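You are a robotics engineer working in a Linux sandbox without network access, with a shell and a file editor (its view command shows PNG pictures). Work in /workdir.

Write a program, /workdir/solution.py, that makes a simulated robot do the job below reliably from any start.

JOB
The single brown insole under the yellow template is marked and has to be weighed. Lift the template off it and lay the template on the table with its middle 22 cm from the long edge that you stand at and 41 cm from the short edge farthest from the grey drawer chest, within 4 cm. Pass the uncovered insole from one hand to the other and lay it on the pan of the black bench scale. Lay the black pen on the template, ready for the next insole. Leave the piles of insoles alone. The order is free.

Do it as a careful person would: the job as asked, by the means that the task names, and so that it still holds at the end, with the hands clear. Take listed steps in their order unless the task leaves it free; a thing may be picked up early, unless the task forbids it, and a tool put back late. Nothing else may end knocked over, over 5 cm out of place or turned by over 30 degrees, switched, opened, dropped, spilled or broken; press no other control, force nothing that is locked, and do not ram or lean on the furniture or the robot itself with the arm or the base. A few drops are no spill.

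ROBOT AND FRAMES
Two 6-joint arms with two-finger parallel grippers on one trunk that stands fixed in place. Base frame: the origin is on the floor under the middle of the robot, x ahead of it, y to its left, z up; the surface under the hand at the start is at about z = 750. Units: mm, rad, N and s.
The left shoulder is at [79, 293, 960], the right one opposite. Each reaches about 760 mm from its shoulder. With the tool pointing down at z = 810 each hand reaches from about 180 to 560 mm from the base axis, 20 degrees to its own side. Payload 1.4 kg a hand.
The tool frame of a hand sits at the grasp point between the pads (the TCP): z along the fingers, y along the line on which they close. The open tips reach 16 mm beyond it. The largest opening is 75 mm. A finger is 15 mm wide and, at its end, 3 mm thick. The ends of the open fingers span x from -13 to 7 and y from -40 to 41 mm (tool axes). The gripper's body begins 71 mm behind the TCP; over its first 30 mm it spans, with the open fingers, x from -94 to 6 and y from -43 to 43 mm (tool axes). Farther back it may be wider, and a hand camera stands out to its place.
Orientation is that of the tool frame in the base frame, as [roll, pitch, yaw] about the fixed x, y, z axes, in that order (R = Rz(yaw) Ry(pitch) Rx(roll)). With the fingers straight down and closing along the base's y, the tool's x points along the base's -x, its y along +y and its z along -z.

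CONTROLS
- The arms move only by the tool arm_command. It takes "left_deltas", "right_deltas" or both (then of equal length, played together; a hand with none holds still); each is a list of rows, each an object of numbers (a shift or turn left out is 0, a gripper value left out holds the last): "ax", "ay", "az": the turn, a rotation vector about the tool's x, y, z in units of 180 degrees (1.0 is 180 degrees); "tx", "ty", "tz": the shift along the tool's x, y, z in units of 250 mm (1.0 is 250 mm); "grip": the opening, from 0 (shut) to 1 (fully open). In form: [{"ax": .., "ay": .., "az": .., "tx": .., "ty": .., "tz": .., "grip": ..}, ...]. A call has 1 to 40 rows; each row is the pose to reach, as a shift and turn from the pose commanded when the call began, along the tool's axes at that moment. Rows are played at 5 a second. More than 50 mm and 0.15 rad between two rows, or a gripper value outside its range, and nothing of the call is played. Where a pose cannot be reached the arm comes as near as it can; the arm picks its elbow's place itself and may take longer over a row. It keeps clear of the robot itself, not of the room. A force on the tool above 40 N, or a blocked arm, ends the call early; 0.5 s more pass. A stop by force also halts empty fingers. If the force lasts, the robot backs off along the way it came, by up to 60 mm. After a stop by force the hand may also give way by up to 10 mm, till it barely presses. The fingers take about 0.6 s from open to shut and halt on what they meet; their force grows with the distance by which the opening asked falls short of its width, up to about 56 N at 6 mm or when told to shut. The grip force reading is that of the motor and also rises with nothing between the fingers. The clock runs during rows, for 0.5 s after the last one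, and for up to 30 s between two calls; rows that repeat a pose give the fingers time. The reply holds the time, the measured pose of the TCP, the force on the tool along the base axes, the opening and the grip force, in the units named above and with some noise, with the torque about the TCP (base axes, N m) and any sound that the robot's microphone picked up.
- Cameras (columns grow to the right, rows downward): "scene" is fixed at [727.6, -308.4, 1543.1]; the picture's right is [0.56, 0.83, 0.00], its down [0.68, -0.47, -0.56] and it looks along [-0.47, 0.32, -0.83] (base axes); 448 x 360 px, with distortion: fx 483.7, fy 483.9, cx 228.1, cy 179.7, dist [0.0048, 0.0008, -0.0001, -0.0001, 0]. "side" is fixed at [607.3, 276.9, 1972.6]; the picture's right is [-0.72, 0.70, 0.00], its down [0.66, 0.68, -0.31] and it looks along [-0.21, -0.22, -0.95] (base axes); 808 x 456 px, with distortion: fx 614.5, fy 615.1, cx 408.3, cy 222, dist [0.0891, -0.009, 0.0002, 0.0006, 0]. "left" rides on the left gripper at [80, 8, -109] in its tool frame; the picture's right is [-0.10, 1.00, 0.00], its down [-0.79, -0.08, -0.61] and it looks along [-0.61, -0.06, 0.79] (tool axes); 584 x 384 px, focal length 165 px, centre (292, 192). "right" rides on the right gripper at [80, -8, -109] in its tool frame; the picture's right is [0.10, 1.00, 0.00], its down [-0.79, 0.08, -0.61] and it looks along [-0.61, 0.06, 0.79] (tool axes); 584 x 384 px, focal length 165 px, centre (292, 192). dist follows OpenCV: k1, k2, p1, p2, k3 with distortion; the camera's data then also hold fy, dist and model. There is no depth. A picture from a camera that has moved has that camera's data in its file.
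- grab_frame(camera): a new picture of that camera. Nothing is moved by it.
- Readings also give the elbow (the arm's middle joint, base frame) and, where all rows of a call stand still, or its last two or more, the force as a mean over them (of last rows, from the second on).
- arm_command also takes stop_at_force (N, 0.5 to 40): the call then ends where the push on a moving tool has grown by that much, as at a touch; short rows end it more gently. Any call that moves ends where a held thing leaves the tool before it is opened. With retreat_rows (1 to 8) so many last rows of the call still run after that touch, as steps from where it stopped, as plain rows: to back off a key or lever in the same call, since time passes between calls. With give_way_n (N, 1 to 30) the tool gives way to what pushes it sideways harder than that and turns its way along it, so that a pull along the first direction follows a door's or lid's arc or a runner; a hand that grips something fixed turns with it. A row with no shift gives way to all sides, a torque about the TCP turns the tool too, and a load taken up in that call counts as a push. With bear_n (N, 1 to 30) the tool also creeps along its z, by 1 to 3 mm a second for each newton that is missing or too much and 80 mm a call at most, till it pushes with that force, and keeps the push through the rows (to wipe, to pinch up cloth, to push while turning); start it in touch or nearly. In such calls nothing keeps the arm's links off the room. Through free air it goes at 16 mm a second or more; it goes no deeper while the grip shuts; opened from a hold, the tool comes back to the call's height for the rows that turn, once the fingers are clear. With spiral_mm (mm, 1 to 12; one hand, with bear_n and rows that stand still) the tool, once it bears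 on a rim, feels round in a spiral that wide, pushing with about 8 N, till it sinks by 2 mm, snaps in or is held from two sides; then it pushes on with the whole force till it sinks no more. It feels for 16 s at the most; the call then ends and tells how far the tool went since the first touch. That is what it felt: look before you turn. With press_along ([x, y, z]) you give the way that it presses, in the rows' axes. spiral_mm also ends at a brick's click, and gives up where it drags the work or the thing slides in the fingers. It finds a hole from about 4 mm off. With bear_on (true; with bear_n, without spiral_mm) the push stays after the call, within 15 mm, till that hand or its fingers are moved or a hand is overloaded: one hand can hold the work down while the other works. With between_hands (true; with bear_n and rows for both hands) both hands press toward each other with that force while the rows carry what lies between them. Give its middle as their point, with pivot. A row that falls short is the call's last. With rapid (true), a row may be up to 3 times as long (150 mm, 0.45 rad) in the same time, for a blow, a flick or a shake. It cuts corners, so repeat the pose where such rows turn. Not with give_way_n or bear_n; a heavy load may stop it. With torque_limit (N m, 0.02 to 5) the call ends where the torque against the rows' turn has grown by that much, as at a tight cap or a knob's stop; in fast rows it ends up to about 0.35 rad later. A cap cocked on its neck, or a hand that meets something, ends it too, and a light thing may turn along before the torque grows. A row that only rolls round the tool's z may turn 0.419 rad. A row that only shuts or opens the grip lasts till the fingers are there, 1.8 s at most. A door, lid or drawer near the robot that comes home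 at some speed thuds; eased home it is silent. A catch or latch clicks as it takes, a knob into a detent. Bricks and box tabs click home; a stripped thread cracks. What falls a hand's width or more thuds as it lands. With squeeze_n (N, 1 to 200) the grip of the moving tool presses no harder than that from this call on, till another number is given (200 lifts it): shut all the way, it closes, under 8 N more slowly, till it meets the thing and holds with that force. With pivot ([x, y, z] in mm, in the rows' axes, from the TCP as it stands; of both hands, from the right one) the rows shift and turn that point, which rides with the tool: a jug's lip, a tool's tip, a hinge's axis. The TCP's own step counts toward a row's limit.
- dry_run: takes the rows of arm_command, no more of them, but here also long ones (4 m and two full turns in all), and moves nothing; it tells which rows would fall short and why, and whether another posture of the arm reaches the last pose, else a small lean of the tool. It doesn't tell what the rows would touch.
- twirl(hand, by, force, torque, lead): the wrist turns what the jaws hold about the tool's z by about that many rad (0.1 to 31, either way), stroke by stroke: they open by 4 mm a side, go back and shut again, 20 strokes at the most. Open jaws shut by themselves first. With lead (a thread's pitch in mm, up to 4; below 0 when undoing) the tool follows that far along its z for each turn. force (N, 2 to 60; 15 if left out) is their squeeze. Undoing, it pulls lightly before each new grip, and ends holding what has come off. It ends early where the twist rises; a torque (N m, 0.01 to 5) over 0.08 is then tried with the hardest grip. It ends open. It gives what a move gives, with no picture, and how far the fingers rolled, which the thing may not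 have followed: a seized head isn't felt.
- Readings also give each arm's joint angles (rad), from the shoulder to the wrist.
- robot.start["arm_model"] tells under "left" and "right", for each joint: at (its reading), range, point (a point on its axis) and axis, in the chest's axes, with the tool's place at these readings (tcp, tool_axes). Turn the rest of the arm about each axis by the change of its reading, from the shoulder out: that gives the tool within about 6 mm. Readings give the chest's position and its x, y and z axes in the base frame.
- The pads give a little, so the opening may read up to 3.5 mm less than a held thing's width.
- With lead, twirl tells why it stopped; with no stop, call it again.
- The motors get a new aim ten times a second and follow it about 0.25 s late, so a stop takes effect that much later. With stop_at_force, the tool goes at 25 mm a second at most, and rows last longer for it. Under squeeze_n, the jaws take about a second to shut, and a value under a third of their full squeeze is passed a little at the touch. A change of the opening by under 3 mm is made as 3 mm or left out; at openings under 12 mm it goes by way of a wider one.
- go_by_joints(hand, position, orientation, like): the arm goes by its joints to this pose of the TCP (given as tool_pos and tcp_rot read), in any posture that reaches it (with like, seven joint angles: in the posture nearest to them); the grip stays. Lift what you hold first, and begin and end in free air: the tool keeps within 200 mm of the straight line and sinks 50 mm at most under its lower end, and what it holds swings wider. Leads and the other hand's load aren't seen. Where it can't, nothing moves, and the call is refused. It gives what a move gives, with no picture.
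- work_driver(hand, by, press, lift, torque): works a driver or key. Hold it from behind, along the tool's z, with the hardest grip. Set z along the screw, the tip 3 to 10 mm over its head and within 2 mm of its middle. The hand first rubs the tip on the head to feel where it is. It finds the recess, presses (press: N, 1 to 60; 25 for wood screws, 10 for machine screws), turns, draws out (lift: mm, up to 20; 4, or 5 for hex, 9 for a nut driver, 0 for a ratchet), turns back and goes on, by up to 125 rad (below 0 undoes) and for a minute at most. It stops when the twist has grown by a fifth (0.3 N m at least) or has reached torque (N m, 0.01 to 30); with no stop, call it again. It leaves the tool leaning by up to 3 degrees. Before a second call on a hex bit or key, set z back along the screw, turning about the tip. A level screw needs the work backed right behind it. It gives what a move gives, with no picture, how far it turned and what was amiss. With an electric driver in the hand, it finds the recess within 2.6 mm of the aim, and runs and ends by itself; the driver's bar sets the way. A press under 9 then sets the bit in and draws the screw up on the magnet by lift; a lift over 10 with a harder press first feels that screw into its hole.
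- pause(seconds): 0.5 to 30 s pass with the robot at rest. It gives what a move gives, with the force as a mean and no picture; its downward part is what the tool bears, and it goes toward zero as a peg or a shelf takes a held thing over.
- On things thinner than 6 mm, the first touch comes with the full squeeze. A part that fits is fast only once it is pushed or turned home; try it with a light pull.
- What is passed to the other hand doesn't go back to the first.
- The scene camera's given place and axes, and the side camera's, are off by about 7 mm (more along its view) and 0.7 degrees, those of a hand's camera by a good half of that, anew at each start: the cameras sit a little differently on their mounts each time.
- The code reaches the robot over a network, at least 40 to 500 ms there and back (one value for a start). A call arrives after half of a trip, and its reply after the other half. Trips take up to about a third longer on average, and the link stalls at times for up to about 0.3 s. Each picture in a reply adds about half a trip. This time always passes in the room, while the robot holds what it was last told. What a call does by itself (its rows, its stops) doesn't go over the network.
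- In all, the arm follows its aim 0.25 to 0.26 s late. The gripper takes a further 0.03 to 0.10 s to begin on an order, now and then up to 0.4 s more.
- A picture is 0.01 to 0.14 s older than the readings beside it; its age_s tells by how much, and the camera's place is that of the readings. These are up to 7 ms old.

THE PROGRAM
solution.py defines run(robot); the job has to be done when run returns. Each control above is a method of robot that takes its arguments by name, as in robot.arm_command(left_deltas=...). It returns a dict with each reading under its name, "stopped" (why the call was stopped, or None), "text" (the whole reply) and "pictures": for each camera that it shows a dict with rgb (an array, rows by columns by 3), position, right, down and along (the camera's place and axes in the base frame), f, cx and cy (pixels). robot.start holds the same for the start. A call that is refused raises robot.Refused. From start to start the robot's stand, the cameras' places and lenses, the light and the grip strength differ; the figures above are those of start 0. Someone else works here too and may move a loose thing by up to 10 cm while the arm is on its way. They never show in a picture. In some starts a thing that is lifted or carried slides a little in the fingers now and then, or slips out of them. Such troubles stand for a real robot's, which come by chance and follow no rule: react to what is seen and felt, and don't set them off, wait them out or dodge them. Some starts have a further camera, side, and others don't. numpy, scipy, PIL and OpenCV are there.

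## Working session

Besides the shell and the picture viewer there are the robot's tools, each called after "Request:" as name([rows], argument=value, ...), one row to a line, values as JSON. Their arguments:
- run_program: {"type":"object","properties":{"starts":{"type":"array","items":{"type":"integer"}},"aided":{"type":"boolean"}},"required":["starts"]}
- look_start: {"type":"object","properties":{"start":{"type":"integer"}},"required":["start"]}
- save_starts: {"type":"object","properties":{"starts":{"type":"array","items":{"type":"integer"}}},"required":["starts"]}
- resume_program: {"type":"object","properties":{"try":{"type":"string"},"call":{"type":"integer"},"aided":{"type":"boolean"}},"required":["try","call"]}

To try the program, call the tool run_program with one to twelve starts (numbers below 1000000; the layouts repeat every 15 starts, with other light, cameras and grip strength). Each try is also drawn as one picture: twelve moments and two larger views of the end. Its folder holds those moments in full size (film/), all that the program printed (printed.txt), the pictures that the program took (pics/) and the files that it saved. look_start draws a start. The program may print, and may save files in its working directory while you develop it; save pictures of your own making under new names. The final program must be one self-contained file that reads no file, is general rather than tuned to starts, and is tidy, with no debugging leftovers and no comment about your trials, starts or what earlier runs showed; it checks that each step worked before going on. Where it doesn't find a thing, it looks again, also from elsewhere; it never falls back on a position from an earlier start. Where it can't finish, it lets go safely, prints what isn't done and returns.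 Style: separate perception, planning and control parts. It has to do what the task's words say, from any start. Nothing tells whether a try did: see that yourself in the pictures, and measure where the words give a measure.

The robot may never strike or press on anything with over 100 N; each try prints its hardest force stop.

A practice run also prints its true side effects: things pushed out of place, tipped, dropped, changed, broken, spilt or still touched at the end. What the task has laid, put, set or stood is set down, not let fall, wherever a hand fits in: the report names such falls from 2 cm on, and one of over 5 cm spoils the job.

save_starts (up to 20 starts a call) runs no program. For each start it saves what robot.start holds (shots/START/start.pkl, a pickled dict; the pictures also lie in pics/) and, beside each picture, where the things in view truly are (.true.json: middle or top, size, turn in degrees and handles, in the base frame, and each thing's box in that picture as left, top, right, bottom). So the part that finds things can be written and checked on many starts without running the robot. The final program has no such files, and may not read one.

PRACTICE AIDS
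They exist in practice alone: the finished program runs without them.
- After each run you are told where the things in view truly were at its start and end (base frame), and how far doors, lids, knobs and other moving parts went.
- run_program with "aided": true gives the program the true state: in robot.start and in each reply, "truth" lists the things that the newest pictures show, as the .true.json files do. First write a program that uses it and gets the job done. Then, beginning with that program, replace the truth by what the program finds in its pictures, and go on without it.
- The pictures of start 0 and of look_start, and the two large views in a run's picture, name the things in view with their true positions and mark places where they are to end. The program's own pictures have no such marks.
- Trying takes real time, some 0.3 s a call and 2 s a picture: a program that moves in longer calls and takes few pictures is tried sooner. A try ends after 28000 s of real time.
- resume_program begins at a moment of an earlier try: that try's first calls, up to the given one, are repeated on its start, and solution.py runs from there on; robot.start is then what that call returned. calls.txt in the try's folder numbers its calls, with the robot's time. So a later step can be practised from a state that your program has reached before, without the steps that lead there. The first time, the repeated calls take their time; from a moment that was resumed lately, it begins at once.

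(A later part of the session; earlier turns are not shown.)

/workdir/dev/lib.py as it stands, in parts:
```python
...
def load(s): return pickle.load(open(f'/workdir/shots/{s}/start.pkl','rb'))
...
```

```bash
cd /workdir; ls; ls dev dev/out runs; wc -l dev/*.py; cat dev/trk.py
```

```text
dev
pics
runs
shots
solution.py
start0
dev:
ba.py
base.py
crop.py
data.py
e1.py
e2.py
e3.py
e4.py
e5.py
e6.py
f1.py
f2.py
f3.py
fing.py
g1.py
g2.py
g3.py
k1.py
kin.py
lib.py
mk.sh
mont.py
o1.py
o2.py
out
srv.py
summ.py
tile.py
trk.py
v1.py
vl.py

dev/out:
crop.png
fing.pkl
ins.npy
m_left.png
m_right.png
m_scene.png
m_side.png
o.png
t.png
tpl.npy
tplavg.npy
tplviews.pkl

runs:
002_start4
003_start0
004_start3
006_start0
007_start0
008_start0
009_start0
   23 dev/ba.py
   39 dev/base.py
   10 dev/crop.py
    3 dev/data.py
   18 dev/e1.py
   16 dev/e2.py
   24 dev/e3.py
   33 dev/e4.py
   19 dev/e5.py
   27 dev/e6.py
   17 dev/f1.py
   25 dev/f2.py
   26 dev/f3.py
   23 dev/fing.py
   14 dev/g1.py
   14 dev/g2.py
   39 dev/g3.py
   15 dev/k1.py
   28 dev/kin.py
   24 dev/lib.py
   14 dev/mont.py
   14 dev/o1.py
   24 dev/o2.py
   61 dev/srv.py
   17 dev/summ.py
    9 dev/tile.py
   90 dev/trk.py
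    8 dev/v1.py
    9 dev/vl.py
  683 total
import numpy as np,cv2
from scipy.spatial.transform import Rotation as Ro
np.set_printoptions(precision=1,suppress=True,linewidth=200)
def rot(v): return cv2.Rodrigues(np.asarray(v,float))[0]
def rotvec(R): return Ro.from_matrix(R).as_rotvec()
def pose(p=(0,0,0),R=np.eye(3)):
    T=np.eye(4);T[:3,:3]=R;T[:3,3]=p;return T
inv=np.linalg.inv
def app(T,P): return np.asarray(P)@T[:3,:3].T+T[:3,3]
class View:
    def __init__(s,p):
        s.rgb=p['rgb'].astype(np.float32);s.T=pose(p['position'],Ro.from_matrix(np.array([p['right'],p['down'],p['along']]).T).as_matrix())
        s.f=np.array([p['f'],p.get('fy',p['f'])]);s.c=np.array([p['cx'],p['cy']])-.5;s.dist=p.get('dist')
    def pc(s,c):
        z=np.maximum(c[...,2:],1e-3);q=c[...,:2]/z
        if s.dist is not None:
            k1,k2=s.dist[:2];r2=(q*q).sum(-1,keepdims=True);q=q*(1+k1*r2+k2*r2*r2)
        return q*s.f+s.c
    def project(s,P): return s.pc(app(inv(s.T),P))
def yellow(rgb):
    r,g,b=np.moveaxis(rgb,-1,0)
    return np.clip(((g-b)-.75*(r-g))/(r+g+b+150)/.12,0,1.2)
def brown(rgb):
    r,g,b=np.moveaxis(rgb,-1,0)
    return np.clip((r-b)/(r+b+60)/.2,0,1.2)
class Shape:
    def __init__(s,V,step=4):
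        V=np.array(V,float);s.V=V
        s.top=V[:,:3];s.bot=np.c_[V[:,0],V[:,1]+(V[:,4] if V.shape[1]>4 else 0),V[:,3]]
        n=len(V);L=np.linalg.norm(np.roll(V[:,:2],-1,0)-V[:,:2],axis=1)
        s.i=np.concatenate([np.full(int(round(l/step)),i) for i,l in enumerate(L)]).astype(int)
        s.t=np.concatenate([(np.arange(int(round(l/step)))+.5)/max(1,int(round(l/step))) for l in L])[:,None]
        s.j=(s.i+1)%n
    def lerp(s,A): return A[s.i]*(1-s.t)+A[s.j]*s.t
    def contour(s,view,M):
        """M: object in camera"""
        eye=inv(M)[:3,3];top=s.lerp(s.top);bot=s.lerp(s.bot);tan=s.top[s.j]-s.top[s.i];tan/=np.linalg.norm(tan,axis=1)[:,None]
        low=(np.cross(tan,top-bot)*(eye-top)).sum(1)>0
        P=np.where(low[:,None],bot,top);C=app(M,P)
        uv=view.pc(C);d=view.pc(app(M,P+tan*.5))-uv;ln=np.linalg.norm(d,axis=1);d/=ln[:,None]+1e-9
        n=np.c_[-d[:,1],d[:,0]]
        H,W=view.rgb.shape[:2]
        ok=(C[:,2]>15)&(uv[:,0]>2)&(uv[:,0]<W-3)&(uv[:,1]>2)&(uv[:,1]<H-3)
        m=np.zeros((H,W),np.uint8);a=view.pc(app(M,s.top));b=view.pc(app(M,s.bot))
        fx=lambda x:np.round(np.clip(x,-3000,3000)*16).astype(np.int32)
        cv2.fillPoly(m,[fx(a)],1,shift=4)
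        for q in np.stack([a,np.roll(a,-1,0),np.roll(b,-1,0),b],1): cv2.fillConvexPoly(m,fx(q),1,shift=4)
        o=np.round(np.clip(uv+2*n,0,[W-1,H-1])).astype(int)
        ok&=m[o[:,1],o[:,0]]==0
        return P,uv,n,ok,low,ln*2
def samp(F,uv): return cv2.remap(F,uv[...,0].astype(np.float32),uv[...,1].astype(np.float32),cv2.INTER_LINEAR,borderMode=cv2.BORDER_REPLICATE)
def edges(F,uv,n,reach):
    st=.5;k=np.arange(-reach-2,reach+2.01,st)
    p=samp(F,uv[:,None]+k[None,:,None]*n[:,None])
    w=np.array([.5,1,1,.6,0,-.6,-1,-1,-.5]);w/=w[:4].sum()
    g=np.lib.stride_tricks.sliding_window_view(p,9,axis=1)@w;k=k[4:-4]
    i=np.clip(np.argmax(g*(1-.3*(k/reach)**2),1),1,len(k)-2);r=np.arange(len(g))
    a,b,c=g[r,i-1],g[r,i],g[r,i+1]
    return k[i]+st*np.clip(.5*(a-c)/np.minimum(a-2*b+c,-1e-6),-1,1),b
def fit(view,shape,F,T0,reaches=(20,14,10,6,4,3,2,2),sig=(50,50,30,.15,.15,.5),hide=None):
    T=T0.copy();Ci=inv(view.T);sig=np.array(sig,float)
    for reach in reaches:
        M=Ci@T;P,uv,n,ok,low,ln=shape.contour(view,M)
        if hide is not None: ok&=samp(hide,uv[None])[0]<.5
        P,uv,n,ln=P[ok],uv[ok],n[ok],ln[ok]
        d,s=edges(F,uv,n,reach);tg=uv+n*d[:,None];good=s>.25
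        for it in range(4):
            W=app(T,P);u0=view.pc(app(Ci,W));r=((tg-u0)*n).sum(1)
            J=[]
            for k in range(6):
                e=np.zeros(3);e[k%3]=1
                dW=e*.1 if k<3 else np.cross(e,W-T[:3,3])*1e-3
                J.append(((view.pc(app(Ci,W+dW))-u0)*n).sum(1)/(.1 if k<3 else 1e-3))
            J=np.array(J).T;c=max(.6,reach/3)
            w=good*np.minimum(ln*4/3,1)/(1+(r/c)**2)/(c*c)
            x=np.r_[T[:3,3]-T0[:3,3],rotvec(T[:3,:3]@T0[:3,:3].T)]
            Hs=J.T@(J*w[:,None])+np.diag(sig**-2)
            dx=np.linalg.solve(Hs,J.T@(w*r)-x/sig**2)
            T=pose(T[:3,3]+dx[:3],rot(dx[3:])@T[:3,:3])
    return T,dict(frac=np.mean(good&(abs(r)<1.2)),n=len(r),rms=np.sqrt(np.mean(r[good&(abs(r)<1.5)]**2)),idx=np.nonzero(ok)[0],low=low[ok],tg=tg,nn=n,good=good,r=r,sd=np.sqrt(np.diag(inv(Hs))),ln=ln)
def draw(view,shape,T,sc=2,im=None,col=(255,0,0)):
    if im is None: im=cv2.resize(view.rgb[:,:,::-1].astype(np.uint8),None,fx=sc,fy=sc,interpolation=cv2.INTER_CUBIC)
    P,uv,n,ok,low,_=shape.contour(view,inv(view.T)@T)
    for u,l in zip(uv[ok],low[ok]): cv2.circle(im,tuple(np.round(((u+.5)*sc-.5)*16).astype(int)),14,(0,0,255) if l else col,-1,cv2.LINE_AA,4)
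    return im
def plate(pts): return [(x,y,0,-3,0) for x,y in pts]
def leg(pts,s): return [(pts[0][0],pts[0][1]-s*1.5,0,-3,0)]+[(x,y,-1,-13,3.5*s) for x,y in pts]+[(pts[-1][0],pts[-1][1]-s*1.5,0,-3,0)]
TPL0=(plate([(-115,1),(-114.3,-3.5),(-112.5,-8),(-108,-13.5),(-100,-18),(-90,-19),(-80,-19.3)])+leg([(-80,-35.5),(-53,-33)],-1)+plate([(-53,-17.3),(-40,-16),(-25,-15.3),(-10,-16.3),(0,-18.5),(10,-22),(16,-25)])
 +leg([(16,-38.5),(30,-45),(45,-49.5),(57.5,-50.5)],-1)+plate([(57.5,-39.5),(70,-39.3),(85,-36.5),(100,-29),(110,-18),(114,-10),(115,-2),(113,9),(107,20),(100,27),(91.5,32)])
 +leg([(91.5,42),(80,46.5),(65,49.5),(48,49.5)],1)+plate([(48,38.5),(35,35.5),(20,30.5),(5,24.5),(-10,20.5),(-25,19.3),(-44,19.7)])+leg([(-44,38),(-64.5,38.5)],1)+plate([(-64.5,21),(-85,21.7),(-100,20),(-108,16),(-112.5,10.5),(-114.4,5.5)]))
```

```bash
cd /workdir; cat dev/fing.py dev/kin.py dev/data.py dev/srv.py dev/e4.py dev/lib.py dev/mk.sh
```

```text
from trk import *
def toolT(r,side): return pose(r[side+'_tool_pos'],Ro.from_euler('xyz',r[side+'_tcp_rot']).as_matrix())
NS=[12,3,1,6,12]
def fpoints(V,opening):
    P=[];D=[]
    for sg in (1,-1):
        W=(np.array(V)+[0,opening/2,0])*[1,sg,1]
        for a,b,n in zip(W,W[1:],NS):
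            t=(np.arange(n)[:,None]+.5)/n;P.append(a+(b-a)*t);D.append(np.tile(sg*(b-a)/np.linalg.norm(b-a),(n,1)))
    return np.vstack(P),np.vstack(D)
def dark(rgb): return -np.log(rgb.max(-1)+20)
def mount(X,x): return pose(X[:3,3]+x[:3],rot(x[3:6])@X[:3,:3])
def fproj(v,X,V,o):
    P,D=fpoints(V,o);Xi=inv(X);uv=v.pc(app(Xi,P));d=v.pc(app(Xi,P+.3*D))-uv;d/=np.linalg.norm(d,axis=1)[:,None]
    return uv,np.c_[d[:,1],-d[:,0]]
def coarse(v,X,V,o,F):
    F=cv2.GaussianBlur(F,(0,0),1);best=[]
    g=np.stack(np.meshgrid(np.arange(-14,14.1,1),np.arange(-14,14.1,1)),-1).reshape(-1,1,2)
    for a in np.arange(-15,15.1,3):
        x=np.r_[X[:3,2]*a,0,0,0];uv,n=fproj(v,mount(X,x),V,o)
        s=np.clip(samp(F,uv-1.5*n+g)-samp(F,uv+1.5*n+g),-.1,.3).mean(1);i=s.argmax()
        best.append((s[i],x+np.r_[-X[:3,:2]@g[i,0]*135/165,0,0,0]))
    return max(best,key=lambda b:b[0])
import numpy as np
from scipy.spatial.transform import Rotation as Ro
import cv2
def rot(v): return cv2.Rodrigues(np.asarray(v,float))[0]
def rotvec(R): return Ro.from_matrix(R).as_rotvec()
class Kin:
    def __init__(s,start,side):
        m=start['arm_model'][side];k=[i for i,r in enumerate(m['range']) if r[1]>r[0]];s.k=k
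        C=np.array(start['chest axes']).T;c=np.array(start['chest position'])
        s.q0=np.array(m['at'])[k];s.lim=np.array(m['range'])[k]
        s.pt=np.array(m['point'])[k]@C.T+c;s.ax=np.array(m['axis'])[k]@C.T
        s.ax/=np.linalg.norm(s.ax,axis=1)[:,None]
        s.p0=C@m['tcp']+c;s.R0=Ro.from_matrix(C@np.array(m['tool_axes']).T).as_matrix()
    def fk(s,q):
        R=np.eye(3);t=np.zeros(3);P=[];A=[]
        for a,p,d in zip(s.ax,s.pt,q-s.q0):
            P.append(R@p+t);A.append(R@a)
            r=rot(a*d);t=t+R@(p-r@p);R=R@r
        p=R@s.p0+t;A=np.array(A);P=np.array(P)
        return p,R@s.R0,np.vstack([np.cross(A,p-P).T,A.T]),P
    def ik(s,p,R,q=None):
        q=(s.q0 if q is None else q).copy();W=np.array([1,1,1,200,200,200.])
        for i in range(60):
            pp,RR,J,_=s.fk(q);e=np.r_[p-pp,rotvec(R@RR.T)]*W
            if np.linalg.norm(e)<.05:break
            J=J*W[:,None];d=np.linalg.solve(J.T@J+30*np.eye(6),J.T@e)
            q=np.clip(q+d*min(1,.4/np.abs(d).max()),s.lim[:,0],s.lim[:,1])
        return q,np.linalg.norm(e)
import numpy as np
TPLV=np.array([[-115.5, 1.0, 0.8, -0.2, 0.0], [-114.7, -3.6, 0.8, -0.2, 0.0], [-113.1, -8.4, 1.0, -0.1, 0.0], [-108.7, -14.4, 1.3, 0.2, 0.0], [-100.3, -19.0, 1.9, 0.8, 0.0], [-90.0, -19.6, 2.6, 1.5, 0.0], [-80.0, -19.7, 3.3, 2.2, 0.0], [-80.0, -32.9, 3.3, 2.2, 0.0], [-80.0, -34.4, 2.4, -3.2, -2.3], [-52.4, -31.3, 4.2, -1.4, -2.3], [-52.4, -29.8, 5.1, 4.0, 0.0], [-52.4, -18.4, 5.1, 4.0, 0.0], [-39.9, -17.1, 4.8, 3.8, 0.0], [-25.0, -15.9, 3.5, 2.5, 0.0], [-10.1, -16.8, 2.7, 1.7, 0.0], [-0.1, -18.8, 1.9, 0.8, 0.0], [10.2, -21.6, 1.1, 0.1, 0.0], [15.8, -25.2, 0.8, -0.2, 0.0], [15.8, -34.8, 0.8, -0.2, 0.0], [15.8, -36.3, -0.0, -5.7, -2.3], [30.0, -43.1, -0.7, -6.3, -2.3], [45.0, -47.9, -0.8, -6.5, -2.3], [58.4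, -49.1, -0.8, -6.4, -2.3], [58.4, -47.6, 0.1, -0.9, 0.0], [58.4, -39.5, 0.1, -0.9, 0.0], [70.1, -40.1, 0.1, -1.0, 0.0], [85.1, -36.9, 0.0, -1.0, 0.0], [100.5, -29.6, 0.1, -0.9, 0.0], [111.2, -18.9, 0.2, -0.8, 0.0], [114.3, -10.1, 0.3, -0.8, 0.0], [115.5, -2.0, 0.3, -0.7, 0.0], [113.7, 9.3, 0.3, -0.8, 0.0], [107.3, 20.2, 0.2, -0.8, 0.0], [99.8, 26.7, 0.1, -0.9, 0.0], [92.1, 32.2, 0.0, -1.0, 0.0], [92.1, 39.4, 0.0, -1.0, 0.0], [92.1, 40.9, -0.9, -6.5, 2.3], [80.0, 45.4, -0.8, -6.5, 2.3], [65.0, 48.1, -0.8, -6.4, 2.3], [47.1, 48.8, -0.8, -6.4, 2.3], [47.1, 47.3, 0.1, -1.0, 0.0], [47.1, 39.9, 0.1, -1.0, 0.0], [34.7, 36.6, 0.0, -1.0, 0.0], [19.8, 31.0, 0.7, -0.4, 0.0], [4.8, 25.0, 1.4, 0.4, 0.0], [-10.1, 20.9, 2.7, 1.7, 0.0], [-25.0, 19.6, 3.5, 2.5, 0.0], [-43.1, 20.4, 4.9, 3.9, 0.0], [-43.1, 34.4, 4.9, 3.9, 0.0], [-43.1, 35.9, 4.0, -1.6, 2.3], [-64.7, 36.2, 3.5, -2.1, 2.3], [-64.7, 34.7, 4.4, 3.4, 0.0], [-64.7, 21.4, 4.4, 3.4, 0.0], [-85.0, 21.9, 2.9, 1.9, 0.0], [-100.2, 20.7, 1.9, 0.9, 0.0], [-108.3, 16.4, 1.3, 0.3, 0.0], [-113.0, 10.8, 1.0, -0.1, 0.0], [-114.7, 5.6, 0.8, -0.2, 0.0]])
FING=np.array([[-31.3, 0.6, -17.5], [-5.1, -0.2, 13.9], [6.4, 0.7, 15.4], [4.8, 2.8, 18.6], [5.5, 7.7, -11.5], [6.6, 21.1, -46.3]])
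XN={s:pose([80.2,7.85*k,-109.2],Ro.from_matrix([[-.0975*k,-.7869,-.6093],[.9952,-.0771*k,-.0596*k],[0,-.6122,.7907]]).as_matrix()) for s,k in (('left',1),('right',-1))}
def toolR(head,tilt):
    return rot([0,0,np.radians(head)])@rot([0,-np.radians(tilt),0])@np.diag([-1.,1,-1])
TIP=np.array([6,0,16.])
def graspT(x,y,z,tilt,head=0):
    R=toolR(head,tilt);return pose(np.array([x,y,z])-R@TIP,R)
LOG=[]
class Hand:
    def __init__(s,robot,side):
        s.robot=robot;s.side=side;s.upd(robot.start);s.X=XN[side];s.C=s.T.copy()
    def upd(s,r):
        s.r=r;s.T=toolT(r,s.side);s.F=np.array(r[s.side+'_force']);s.open=r[s.side+'_opening'];s.gf=r[s.side+'_grasp_force']
    def go(s,T,grip=None,step=35,hold=0,tag='',**kw):
        D=inv(s.C)@T;d=D[:3,3];rv=rotvec(D[:3,:3])
        n=max(1,int(np.ceil(max(np.linalg.norm(d)/step,np.linalg.norm(rv)/.12))));rows=[]
        for i in list(range(1,n+1))+[n]*hold:
            row=dict(zip(('tx','ty','tz','ax','ay','az'),map(float,np.r_[d*i/n/250,rv*i/n/np.pi])))
            if grip is not None:row['grip']=grip/75
            rows.append(row)
        r=s.robot.arm_command(**{s.side+'_deltas':rows},**kw);s.upd(r);s.C=s.T.copy() if r['stopped'] else T.copy()
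        if tag or r['stopped']: print(tag,'p',s.T[:3,3],'err',s.T[:3,3]-T[:3,3],'F',s.F,'open',s.open,s.gf,r['stopped'] or '')
        return r
    def settle(s,T,tol=1.5,n=4,**kw):
        for i in range(n):
            s.go(T if i==0 and abs(T[2,3]-s.T[2,3])>30 else pose(s.C[:3,3]+T[:3,3]-s.T[:3,3],T[:3,:3]@s.T[:3,:3].T@s.C[:3,:3]),**kw)
            if np.linalg.norm((s.T@TIPH-T@TIPH)[:3])<tol:break
    def shift(s,d,**kw): return s.go(pose(s.C[:3,3]+d,s.C[:3,:3]),**kw)
    def grip(s,g,**kw): return s.go(s.C,grip=g,**kw)
    def look(s,tag=''):
        r=s.robot.grab_frame(camera=s.side);v=View(r['pictures'][s.side]);v.read=v.T@inv(XN[s.side]);v.open=s.open;v.side=s.side;v.T=v.read@s.X
        s.truth=r.get('truth');LOG.append((tag,s.side,r['pictures'][s.side],s.r,s.X,s.truth));return v
    def calib(s,v):
        F=dark(v.rgb);X0=XN[s.side];x=coarse(v,X0,FING,v.open,F)[1];sg=np.array([5,5,5,.003,.003,.003])
        for reach in (4,3,2,2):
            uv,n=fproj(v,mount(X0,x),FING,v.open);d,st=edges(F,uv,n,reach)
            J=np.array([((fproj(v,mount(X0,x+1e-3*e*sg),FING,v.open)[0]-uv)*n).sum(1)/1e-3/(e@sg) for e in np.eye(6)]).T
            w=(st>.15)/(1+(d/.7)**2)/.2
            x=x+np.linalg.solve(J.T@(J*w[:,None])+np.diag(sg**-2.),J.T@(w*d)-x/sg**2)
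        print('mount',x[:3],np.degrees(x[3:]),'frac %.2f'%np.mean((abs(d)<.8)&(st>.15)));s.X=mount(X0,x);v.T=v.read@s.X
    def hide(s,v):
        m=np.zeros(v.rgb.shape[:2],np.uint8)
        for sg in (1,-1):
            W=(np.vstack([FING,[[6,35,-71],[-60,0,-60]]])+[0,v.open/2,0])*[1,sg,1];cv2.fillPoly(m,[np.round(v.pc(app(inv(s.X),W))).astype(np.int32)],1)
        m[245:,170:420]=1
        return cv2.dilate(m,np.ones((5,5))).astype(np.float32)
    def touch(s,maxd=25,step=3,tag=''):
        z0=s.T[2,3];free=12
        while z0-s.T[2,3]<maxd:
            z=s.T[2,3];s.shift([0,0,-step],tag=tag);lag=s.T[2,3]-s.C[2,3]
            if z-s.T[2,3]>.6*step and lag<16: free=max(lag,5)
            if lag>free+4:return True
TIPH=np.r_[TIP,1]
def TR(tr,name):
    for t in tr or []:
        if t['name']==name:return t
def pt(tr,*names):
    for n in names:
        t=TR(tr,n)
        if t:print('   TRUE',n[-9:],t['centre'],t['yaw'],t['tilt'],t['foot_top_z'])
def desc(M): return '%s rpy %s'%(M[:3,3],np.degrees(Ro.from_matrix(M[:3,:3]).as_euler('xyz')))
def save(): pickle.dump(LOG,open('log.pkl','wb'))
def run(robot):
  try:
    t=TR(robot.start['truth'],'left marking template');c=np.array(t['centre']);S=Shape(TPLV)
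    O=pose(c+[0,0,1.3],rot([0,0,np.radians(t['yaw'])])@rot([.05,0,0]))
    L=Hand(robot,'left');R=Hand(robot,'right');R.go(pose([300,-350,1000],R.T[:3,:3]))
    L.go(O@graspT(-60,2,130,35));L.go(O@graspT(-22,2,80,35))
    v=L.look('hover');L.calib(v)
    def see(tag,**kw):
        nonlocal O
        v=L.look(tag);O,q=fit(v,S,yellow(v.rgb),O,hide=L.hide(v),**kw)
        print(tag,'frac %.2f'%q['frac'],'tip in obj',desc(inv(O)@v.read@pose(TIP,toolR(0,35).T)),'obj',desc(O))
    see('h80',reaches=(30,20,20,14,10,6,4,3,2,2))
    L.settle(O@graspT(-22,2,35,35),tol=3,grip=44);see('h35')
    L.settle(O@graspT(-22,2,12,35));see('h12')
    L.settle(O@graspT(-22,2,8,35),tol=1);see('h8')
    L.touch(step=2.5);see('touch')
    L.grip(0,squeeze_n=35,hold=2,tag='close');see('closed');pt(L.truth,'left marking template','right insole')
    M=inv(L.T)@O
    L.shift([0,0,55],step=10,tag='lift');O=L.T@M;see('lifted');pt(L.truth,'left marking template','right insole')
    G=pose(c+[-34,-155,0],rot([0,0,-np.pi/4]))
    M=inv(L.T)@O
    L.settle(pose([0,0,40])@G@inv(M),tol=4);O=L.T@M;see('carried');pt(L.truth,'left marking template','right insole')
    L.settle(pose([0,0,8])@G@inv(M),tol=3);L.touch();O=L.T@M;see('down');pt(L.truth,'left marking template')
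    L.shift([0,0,4]);L.grip(48,hold=1);L.shift([0,0,70]);see('released');pt(L.truth,'left marking template','right insole')
    L.grip(75)
    # insole views
    K=Kin(robot.start,'left');c=np.array(TR(robot.start['truth'],'right insole')['centre']);ax=np.array([1,-1,0])/2**.5
    for head,tilt,along,h in [(-45,20,-40,130),(-45,20,-10,90),(-45,35,-25,100),(-45,35,-25,60),(-45,35,-25,35),(-45,35,-80,35),(-45,15,30,60),
        (-10,20,0,70),(10,25,0,70),(45,20,-50,70),(45,20,40,70),(45,35,0,60),(45,35,-50,40),(-45,20,0,120),(-80,20,0,70),(-110,20,0,80),(-110,25,-40,70),(-45,20,0,140)]:
        T=pose(c+along*ax+[0,0,h],toolR(head,tilt));q,e=K.ik(T[:3,3],T[:3,:3],np.array(L.r['left_joint angles'])[K.k])
        if e>1: print('skip',head,tilt,e);continue
        L.go(T,hold=1);L.look('ins')
  finally: save()
import pickle,json,glob,numpy as np,cv2
from scipy.spatial.transform import Rotation as Ro
def load(s): return pickle.load(open(f'/workdir/shots/{s}/start.pkl','rb'))
def truth(s):
    T={}
    for f in glob.glob(f'/workdir/shots/{s}/pics/*.true.json'):
        for t in json.load(open(f))['things']:
            k=t['name']
            if k=='left insole': k+=str(t['centre'][2])
            T[k]=t
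    return T
def proj(p,P):
    R=np.array([p['right'],p['down'],p['along']]);c=(np.asarray(P,float)-p['position'])@R.T
    x=c[...,0]/c[...,2];y=c[...,1]/c[...,2]
    if 'dist' in p:
        k1,k2,p1,p2,k3=p['dist'];r2=x*x+y*y;g=1+k1*r2+k2*r2*r2+k3*r2**3
        x,y=x*g+2*p1*x*y+p2*(r2+2*x*x),y*g+p1*(r2+2*y*y)+2*p2*x*y
    return np.stack([p['f']*x+p['cx'],p.get('fy',p['f'])*y+p['cy']],-1)
def ortho(p,o,yaw,ur,vr,z,res):
    u,v=np.meshgrid(np.arange(*ur,res),np.arange(*vr,res)[::-1])
    c,s=np.cos(yaw),np.sin(yaw)
    P=np.stack([o[0]+c*u-s*v,o[1]+s*u+c*v,0*u+z],-1)
    q=proj(p,P).astype(np.float32)
    return cv2.remap(p['rgb'],q[...,0],q[...,1],cv2.INTER_CUBIC)
#!/bin/bash
cd /workdir/dev; (echo "import pickle"; cat trk.py fing.py kin.py data.py srv.py "$@" | grep -v '^from trk') > ../solution.py
```

View /workdir/start0/pics/000_scene.png

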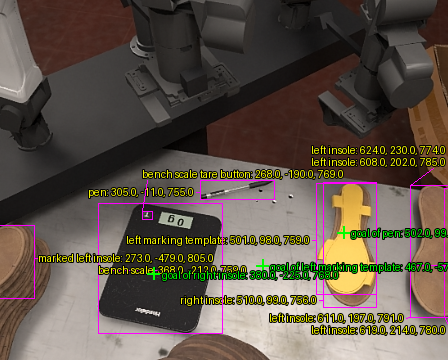

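View /workdir/start0/pics/000_side.png

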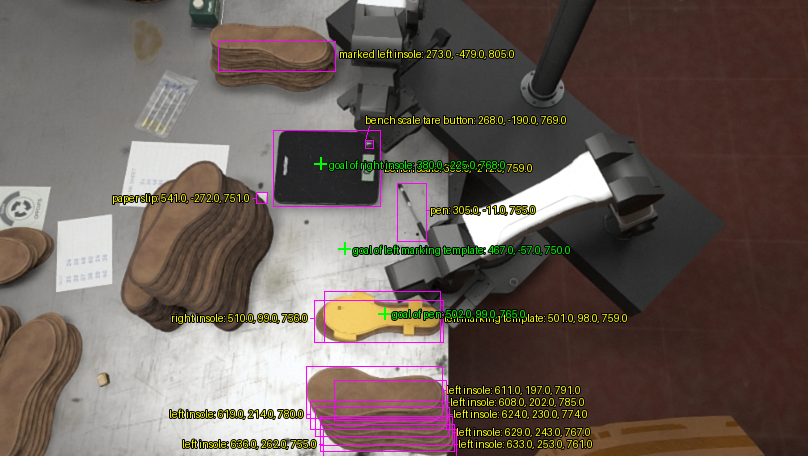

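```bash
cd /workdir; cat dev/vl.py dev/tile.py dev/e5.py dev/e6.py dev/mont.py dev/o2.py; python3 -c "
import numpy as np
np.set_printoptions(precision=1,suppress=True)
print(np.load('dev/out/ins.npy').tolist() and np.round(np.load('dev/out/ins.npy'),1).tolist())
import json
for t in json.load(open('shots/0/pics/000_side.true.json'))['things']: print(t)
"; ls shots/0/pics
```

```text
import sys,pickle,cv2,numpy as np
# vl.py run cols scale x0 y0 x1 y1 idx...
run,cols,sc=sys.argv[1],int(sys.argv[2]),float(sys.argv[3]);x0,y0,x1,y1=map(int,sys.argv[4:8])
L=pickle.load(open(f'/workdir/runs/{run}/log.pkl','rb'));ims=[]
for a in sys.argv[8:]:
    i=int(a) if a.lstrip('-').isdigit() else [k for k,l in enumerate(L) if l[0]==a][0]
    im=cv2.resize(L[i][2]['rgb'][y0:y1,x0:x1,::-1],None,fx=sc,fy=sc,interpolation=cv2.INTER_CUBIC);cv2.putText(im,f'{i} {L[i][0]}',(4,14),0,.5,(0,255,0));ims.append(im)
while len(ims)%cols: ims.append(ims[0]*0)
cv2.imwrite('/workdir/dev/out/t.png',np.vstack([np.hstack(ims[i:i+cols]) for i in range(0,len(ims),cols)]))
import sys,cv2,numpy as np
# tile.py cols scale out files...
cols=int(sys.argv[1]);sc=float(sys.argv[2]);fs=sys.argv[3:]
ims=[cv2.imread(f) for f in fs];ims=[cv2.resize(i,None,fx=sc,fy=sc,interpolation=cv2.INTER_CUBIC if sc>1 else cv2.INTER_AREA) for i in ims]
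H=max(i.shape[0] for i in ims);W=max(i.shape[1] for i in ims)
ims=[cv2.copyMakeBorder(i,0,H-i.shape[0],0,W-i.shape[1],0) for i in ims]
for i,f in zip(ims,fs): cv2.putText(i,f.split('/')[-1][:-4],(4,14),0,.45,(0,255,0))
while len(ims)%cols: ims.append(ims[0]*0)
cv2.imwrite('/workdir/dev/out/t.png',np.vstack([np.hstack(ims[i:i+cols]) for i in range(0,len(ims),cols)]))
def run(robot):
  try:
    t=TR(robot.start['truth'],'left marking template');c=np.array(t['centre']);S=Shape(TPLV)
    O=pose(c+[0,0,1.3],rot([0,0,np.radians(t['yaw'])])@rot([.05,0,0]))
    L=Hand(robot,'left');R=Hand(robot,'right');R.go(pose([300,-350,1000],R.T[:3,:3]))
    L.go(O@graspT(-60,2,130,35));L.go(O@graspT(-22,2,80,35))
    v=L.look('hover');L.calib(v)
    def see(tag,tilt=35,pr=True,**kw):
        nonlocal O
        v=L.look(tag);O,q=fit(v,S,yellow(v.rgb),O,hide=L.hide(v),**kw)
        if pr:print(tag,'frac %.2f'%q['frac'],'tip in obj',desc(inv(O)@v.read@pose(TIP,toolR(0,tilt).T)),'readz %.1f'%app(v.read,TIP)[2])
    see('h80',pr=False,reaches=(30,20,20,14,10,6,4,3,2,2))
    for x,y,o,tilt in [(-22,2,0,35),(40,0,0,35),(-22,2,41,35),(-22,2,72,35),(-8,2,44,35),(3,2,50,35),(-90,1.5,46,35),(-22,2,0,20),(-22,2,41,20),(-22,2,0,5),(-22,2,41,5)]:
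        L.settle(O@graspT(x,y,35,tilt),tol=4,grip=o);see('a',tilt,False)
        L.settle(O@graspT(x,y,12,tilt));see('b',tilt,False)
        L.settle(O@graspT(x,y,8,tilt),tol=.8)
        L.touch(step=2.5);see(f'x{x} o{o} t{tilt}',tilt)
        L.shift([0,0,45])
  finally: save()
def run(robot):
  try:
    t=TR(robot.start['truth'],'left marking template');c=np.array(t['centre']);S=Shape(TPLV)
    O=pose(c+[0,0,1.3],rot([0,0,np.radians(t['yaw'])])@rot([.05,0,0]))
    L=Hand(robot,'left');R=Hand(robot,'right');R.go(pose([300,-350,1000],R.T[:3,:3]))
    L.go(O@graspT(-60,2,130,35));L.go(O@graspT(-22,2,80,35))
    v=L.look('hover');L.calib(v)
    def see(tag,tilt=35,pr=True,**kw):
        nonlocal O
        v=L.look(tag);O,q=fit(v,S,yellow(v.rgb),O,hide=L.hide(v),**kw)
        if pr:print(tag,'%.2f'%q['frac'],desc(inv(O)@v.read@pose(TIP,toolR(0,tilt).T)),'z %.1f'%app(v.read,TIP)[2],L.open,L.gf)
    see('h80',pr=False,reaches=(30,20,20,14,10,6,4,3,2,2))
    for x,y,o,tilt,sq in [(-22,2,43,35,20),(-22,2,43,35,50),(-22,2,43,20,20),(-22,2,43,20,50)]:
        L.settle(O@graspT(x,y,35,tilt),tol=4,grip=o);see('a',tilt,False)
        L.settle(O@graspT(x,y,12,tilt));see('b',tilt,False)
        L.settle(O@graspT(x,y,8,tilt),tol=.8)
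        L.touch(step=2.5);see(f'x{x} o{o} t{tilt} s{sq}',tilt)
        L.grip(0,squeeze_n=sq,hold=2);see('closed',tilt)
        for dz in (20,8,15):
            M=inv(L.T)@O;r=L.shift([0,0,dz],step=5)
            if r['stopped']:break
            O=L.T@M;see('up',tilt)
        if not r['stopped']:
            M=inv(L.T)@O;L.shift([0,0,-14]);L.touch(40);O=L.T@M
        L.grip(o,hold=1)
        L.shift([0,0,55]);see('off',tilt,False,reaches=(30,20,20,14,10,6,4,3,2,2));pt(L.truth,'left marking template')
  finally: save()
import pickle,numpy as np,cv2,sys
for cam,cols in (('scene',4),('side',3),('left',3),('right',3)):
    ims=[]
    for s in range(15):
        d=pickle.load(open(f'/workdir/shots/{s}/start.pkl','rb'))
        if cam in d['pictures']:
            im=d['pictures'][cam]['rgb'][:,:,::-1].copy()
            print(cam,s,im.shape,d['pictures'][cam]['f'],d['pictures'][cam]['position'])
            H,W={'scene':(360,448),'side':(342,606),'left':(384,584),'right':(384,584)}[cam]
            im=cv2.resize(im,(W,H))
            cv2.putText(im,str(s),(5,25),0,0.9,(0,255,0),2)
            ims.append(im)
    while len(ims)%cols: ims.append(ims[0]*0)
    cv2.imwrite(f'/workdir/dev/out/m_{cam}.png',np.vstack([np.hstack(ims[i:i+cols]) for i in range(0,len(ims),cols)]))
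from lib import *
acc=[];ref=None;res=.25
def Y(im):
    im=im.astype(np.float32);return np.clip(((im[...,1]-im[...,2])-.75*(im[...,0]-im[...,1]))/im.sum(-1).clip(60),0,.15)
for s in (13,1,2,3,5,8,10,11,12,14,16,17,18):
    d=load(s);T=truth(s);o=T['left marking template']['centre']
    im=ortho(d['pictures']['side'],o,np.radians(-45),(-150,150),(-75,75),764,res)
    y=Y(im)
    if ref is None: ref=y
    W=np.eye(2,3,dtype=np.float32)
    b=lambda a,k:cv2.GaussianBlur(a,(0,0),k)
    for k in (30,10,3): cc,W=cv2.findTransformECC(b(ref,k),b(y,k),W,cv2.MOTION_EUCLIDEAN)
    print(s,round(cc,3),W[:,2]*res)
    if cc>.97: acc.append(cv2.warpAffine(im,W,im.shape[1::-1],flags=cv2.INTER_LINEAR|cv2.WARP_INVERSE_MAP))
m=np.mean(acc,0).astype(np.uint8)
ys,xs=np.nonzero(Y(m)>.075);cx=(xs.min()+xs.max())/2;cy=(ys.min()+ys.max())/2
print((xs.max()-xs.min())*res,(ys.max()-ys.min())*res)
m=cv2.warpAffine(m,np.float32([[1,0,600-cx],[0,1,300-cy]]),(1200,600));np.save('out/tplavg.npy',m)
im=cv2.resize(m[:,:,::-1],None,fx=1.5,fy=1.5)
for k in range(-140,150,10):
    x=int(900+k*6);cv2.line(im,(x,0),(x,900),(0,120,0),1);cv2.putText(im,str(k),(x+2,12),0,.4,(0,0,255))
for k in range(-70,80,10):
    y=int(450-k*6);cv2.line(im,(0,y),(1800,y),(0,120,0),1);cv2.putText(im,str(k),(2,y-2),0,.4,(0,0,255))
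cv2.imwrite('out/t.png',im)
[[-127.0, -1.0, 0.9, -1.1], [-125.7, -8.9, 1.0, -1.1], [-122.1, -16.7, 1.2, -0.9], [-114.1, -25.3, 1.6, -0.4], [-100.9, -31.0, 2.3, 0.2], [-85.7, -33.5, 3.4, 1.4], [-65.5, -33.1, 4.7, 2.7], [-45.4, -32.9, 5.1, 3.1], [-25.2, -33.2, 3.9, 1.8], [-5.0, -35.3, 2.4, 0.4], [15.0, -39.9, 1.0, -1.0], [35.2, -44.6, 0.2, -1.8], [60.5, -45.7, -0.1, -2.1], [80.4, -42.3, -0.1, -2.1], [100.8, -34.0, 0.0, -2.0], [117.1, -21.0, 0.1, -1.9], [125.4, -6.6, 0.2, -1.9], [127.0, 5.0, 0.2, -1.8], [125.3, 12.9, 0.2, -1.8], [121.6, 21.1, 0.2, -1.9], [111.5, 31.8, 0.1, -2.0], [96.1, 40.5, -0.0, -2.1], [75.8, 45.6, -0.1, -2.1], [60.4, 45.7, -0.1, -2.1], [43.0, 44.3, -0.0, -2.1], [25.0, 37.5, 0.6, -1.4], [5.1, 28.7, 1.6, -0.4], [-15.1, 24.9, 3.2, 1.1], [-30.3, 25.1, 4.2, 2.2], [-49.5, 27.3, 5.1, 3.0], [-70.6, 29.9, 4.6, 2.5], [-90.7, 30.2, 3.0, 1.0], [-105.7, 27.5, 2.0, -0.0], [-117.9, 20.0, 1.4, -0.6], [-125.0, 9.0, 1.0, -1.0]]
{'name': 'left marking template', 'centre': [501.0, 98.0, 759.0], 'size': [231.0, 108.0, 13.0], 'yaw': -45.0, 'tilt': 3, 'foot_top_z': [749.0, 769.0], 'box': [324, 291, 440, 342]}
{'name': 'table marking spot', 'top': [481.0, -85.0, 750.0], 'size': [480.0, 220.0], 'yaw': -135.0}
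{'name': 'right insole', 'centre': [510.0, 99.0, 756.0], 'size': [254.0, 92.0, 11.0], 'yaw': -45.0, 'tilt': 0, 'foot_top_z': [750.0, 761.0], 'box': [314, 300, 443, 342]}
{'name': 'bench scale pan', 'top': [380.0, -225.0, 768.0], 'size': [146.0, 140.0], 'yaw': -135.0}
{'name': 'pen', 'centre': [305.0, -11.0, 755.0], 'size': [150.0, 10.0, 10.0], 'yaw': -108.0, 'tilt': 0, 'foot_top_z': [750.0, 761.0], 'box': [397, 183, 426, 241]}
{'name': 'bench scale tare button', 'centre': [268.0, -190.0, 769.0], 'handles': [[268.0, -190.0, 771.0]], 'moves': 'slides', 'axis': [0.0, 0.0, -1.0], 'now': -0.0, 'shut_open': [0.0, 2.0], 'box': [365, 140, 373, 148]}
{'name': 'left insole', 'centre': [611.0, 197.0, 791.0], 'size': [254.0, 92.0, 11.0], 'yaw': -45.0, 'tilt': 1, 'foot_top_z': [784.0, 798.0], 'box': [306, 366, 442, 418]}
{'name': 'left insole', 'centre': [608.0, 202.0, 785.0], 'size': [254.0, 92.0, 11.0], 'yaw': -45.0, 'tilt': 1, 'foot_top_z': [778.0, 792.0], 'box': [334, 380, 446, 420]}
{'name': 'bench scale', 'centre': [368.0, -212.0, 759.0], 'size': [170.0, 220.0, 18.0], 'yaw': -135.0, 'tilt': 0, 'foot_top_z': [750.0, 768.0], 'box': [273, 130, 380, 206]}
{'name': 'left insole', 'centre': [619.0, 214.0, 780.0], 'size': [254.0, 92.0, 11.0], 'yaw': -47.0, 'tilt': 1, 'foot_top_z': [773.0, 786.0], 'box': [310, 401, 446, 429]}
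{'name': 'left insole', 'centre': [624.0, 230.0, 774.0], 'size': [254.0, 92.0, 11.0], 'yaw': -49.0, 'tilt': 1, 'foot_top_z': [767.0, 780.0], 'box': [315, 407, 449, 436]}
{'name': 'left insole', 'centre': [629.0, 243.0, 767.0], 'size': [254.0, 92.0, 11.0], 'yaw': -51.0, 'tilt': 1, 'foot_top_z': [761.0, 774.0], 'box': [320, 416, 452, 445]}
{'name': 'left insole', 'centre': [633.0, 253.0, 761.0], 'size': [254.0, 92.0, 11.0], 'yaw': -51.0, 'tilt': 0, 'foot_top_z': [755.0, 768.0], 'box': [320, 424, 454, 451]}
{'name': 'left insole', 'centre': [636.0, 262.0, 755.0], 'size': [254.0, 92.0, 11.0], 'yaw': -52.0, 'tilt': 0, 'foot_top_z': [749.0, 762.0], 'box': [323, 429, 456, 456]}
{'name': 'paper slip', 'centre': [541.0, -272.0, 751.0], 'corners': [[549.0, -316.0, 750.0], [585.0, -281.0, 750.0], [532.0, -228.0, 750.0], [497.0, -264.0, 750.0]], 'top_z': 751.0, 'own_corners': [[532.0, -228.0, 750.0], [497.0, -264.0, 750.0], [549.0, -316.0, 750.0], [585.0, -281.0, 750.0]], 'lies_open': 1.0, 'box': [256, 192, 267, 203]}
{'name': 'marked left insole', 'centre': [273.0, -479.0, 805.0], 'size': [254.0, 92.0, 11.0], 'yaw': 136.0, 'tilt': 1, 'foot_top_z': [797.0, 813.0], 'box': [218, 41, 335, 71]}
000_left.json
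000_left.png
000_left.true.json
000_right.json
000_right.png
000_right.true.json
000_scene.json
000_scene.png
000_scene.true.json
000_side.json
000_side.png
000_side.true.json
```

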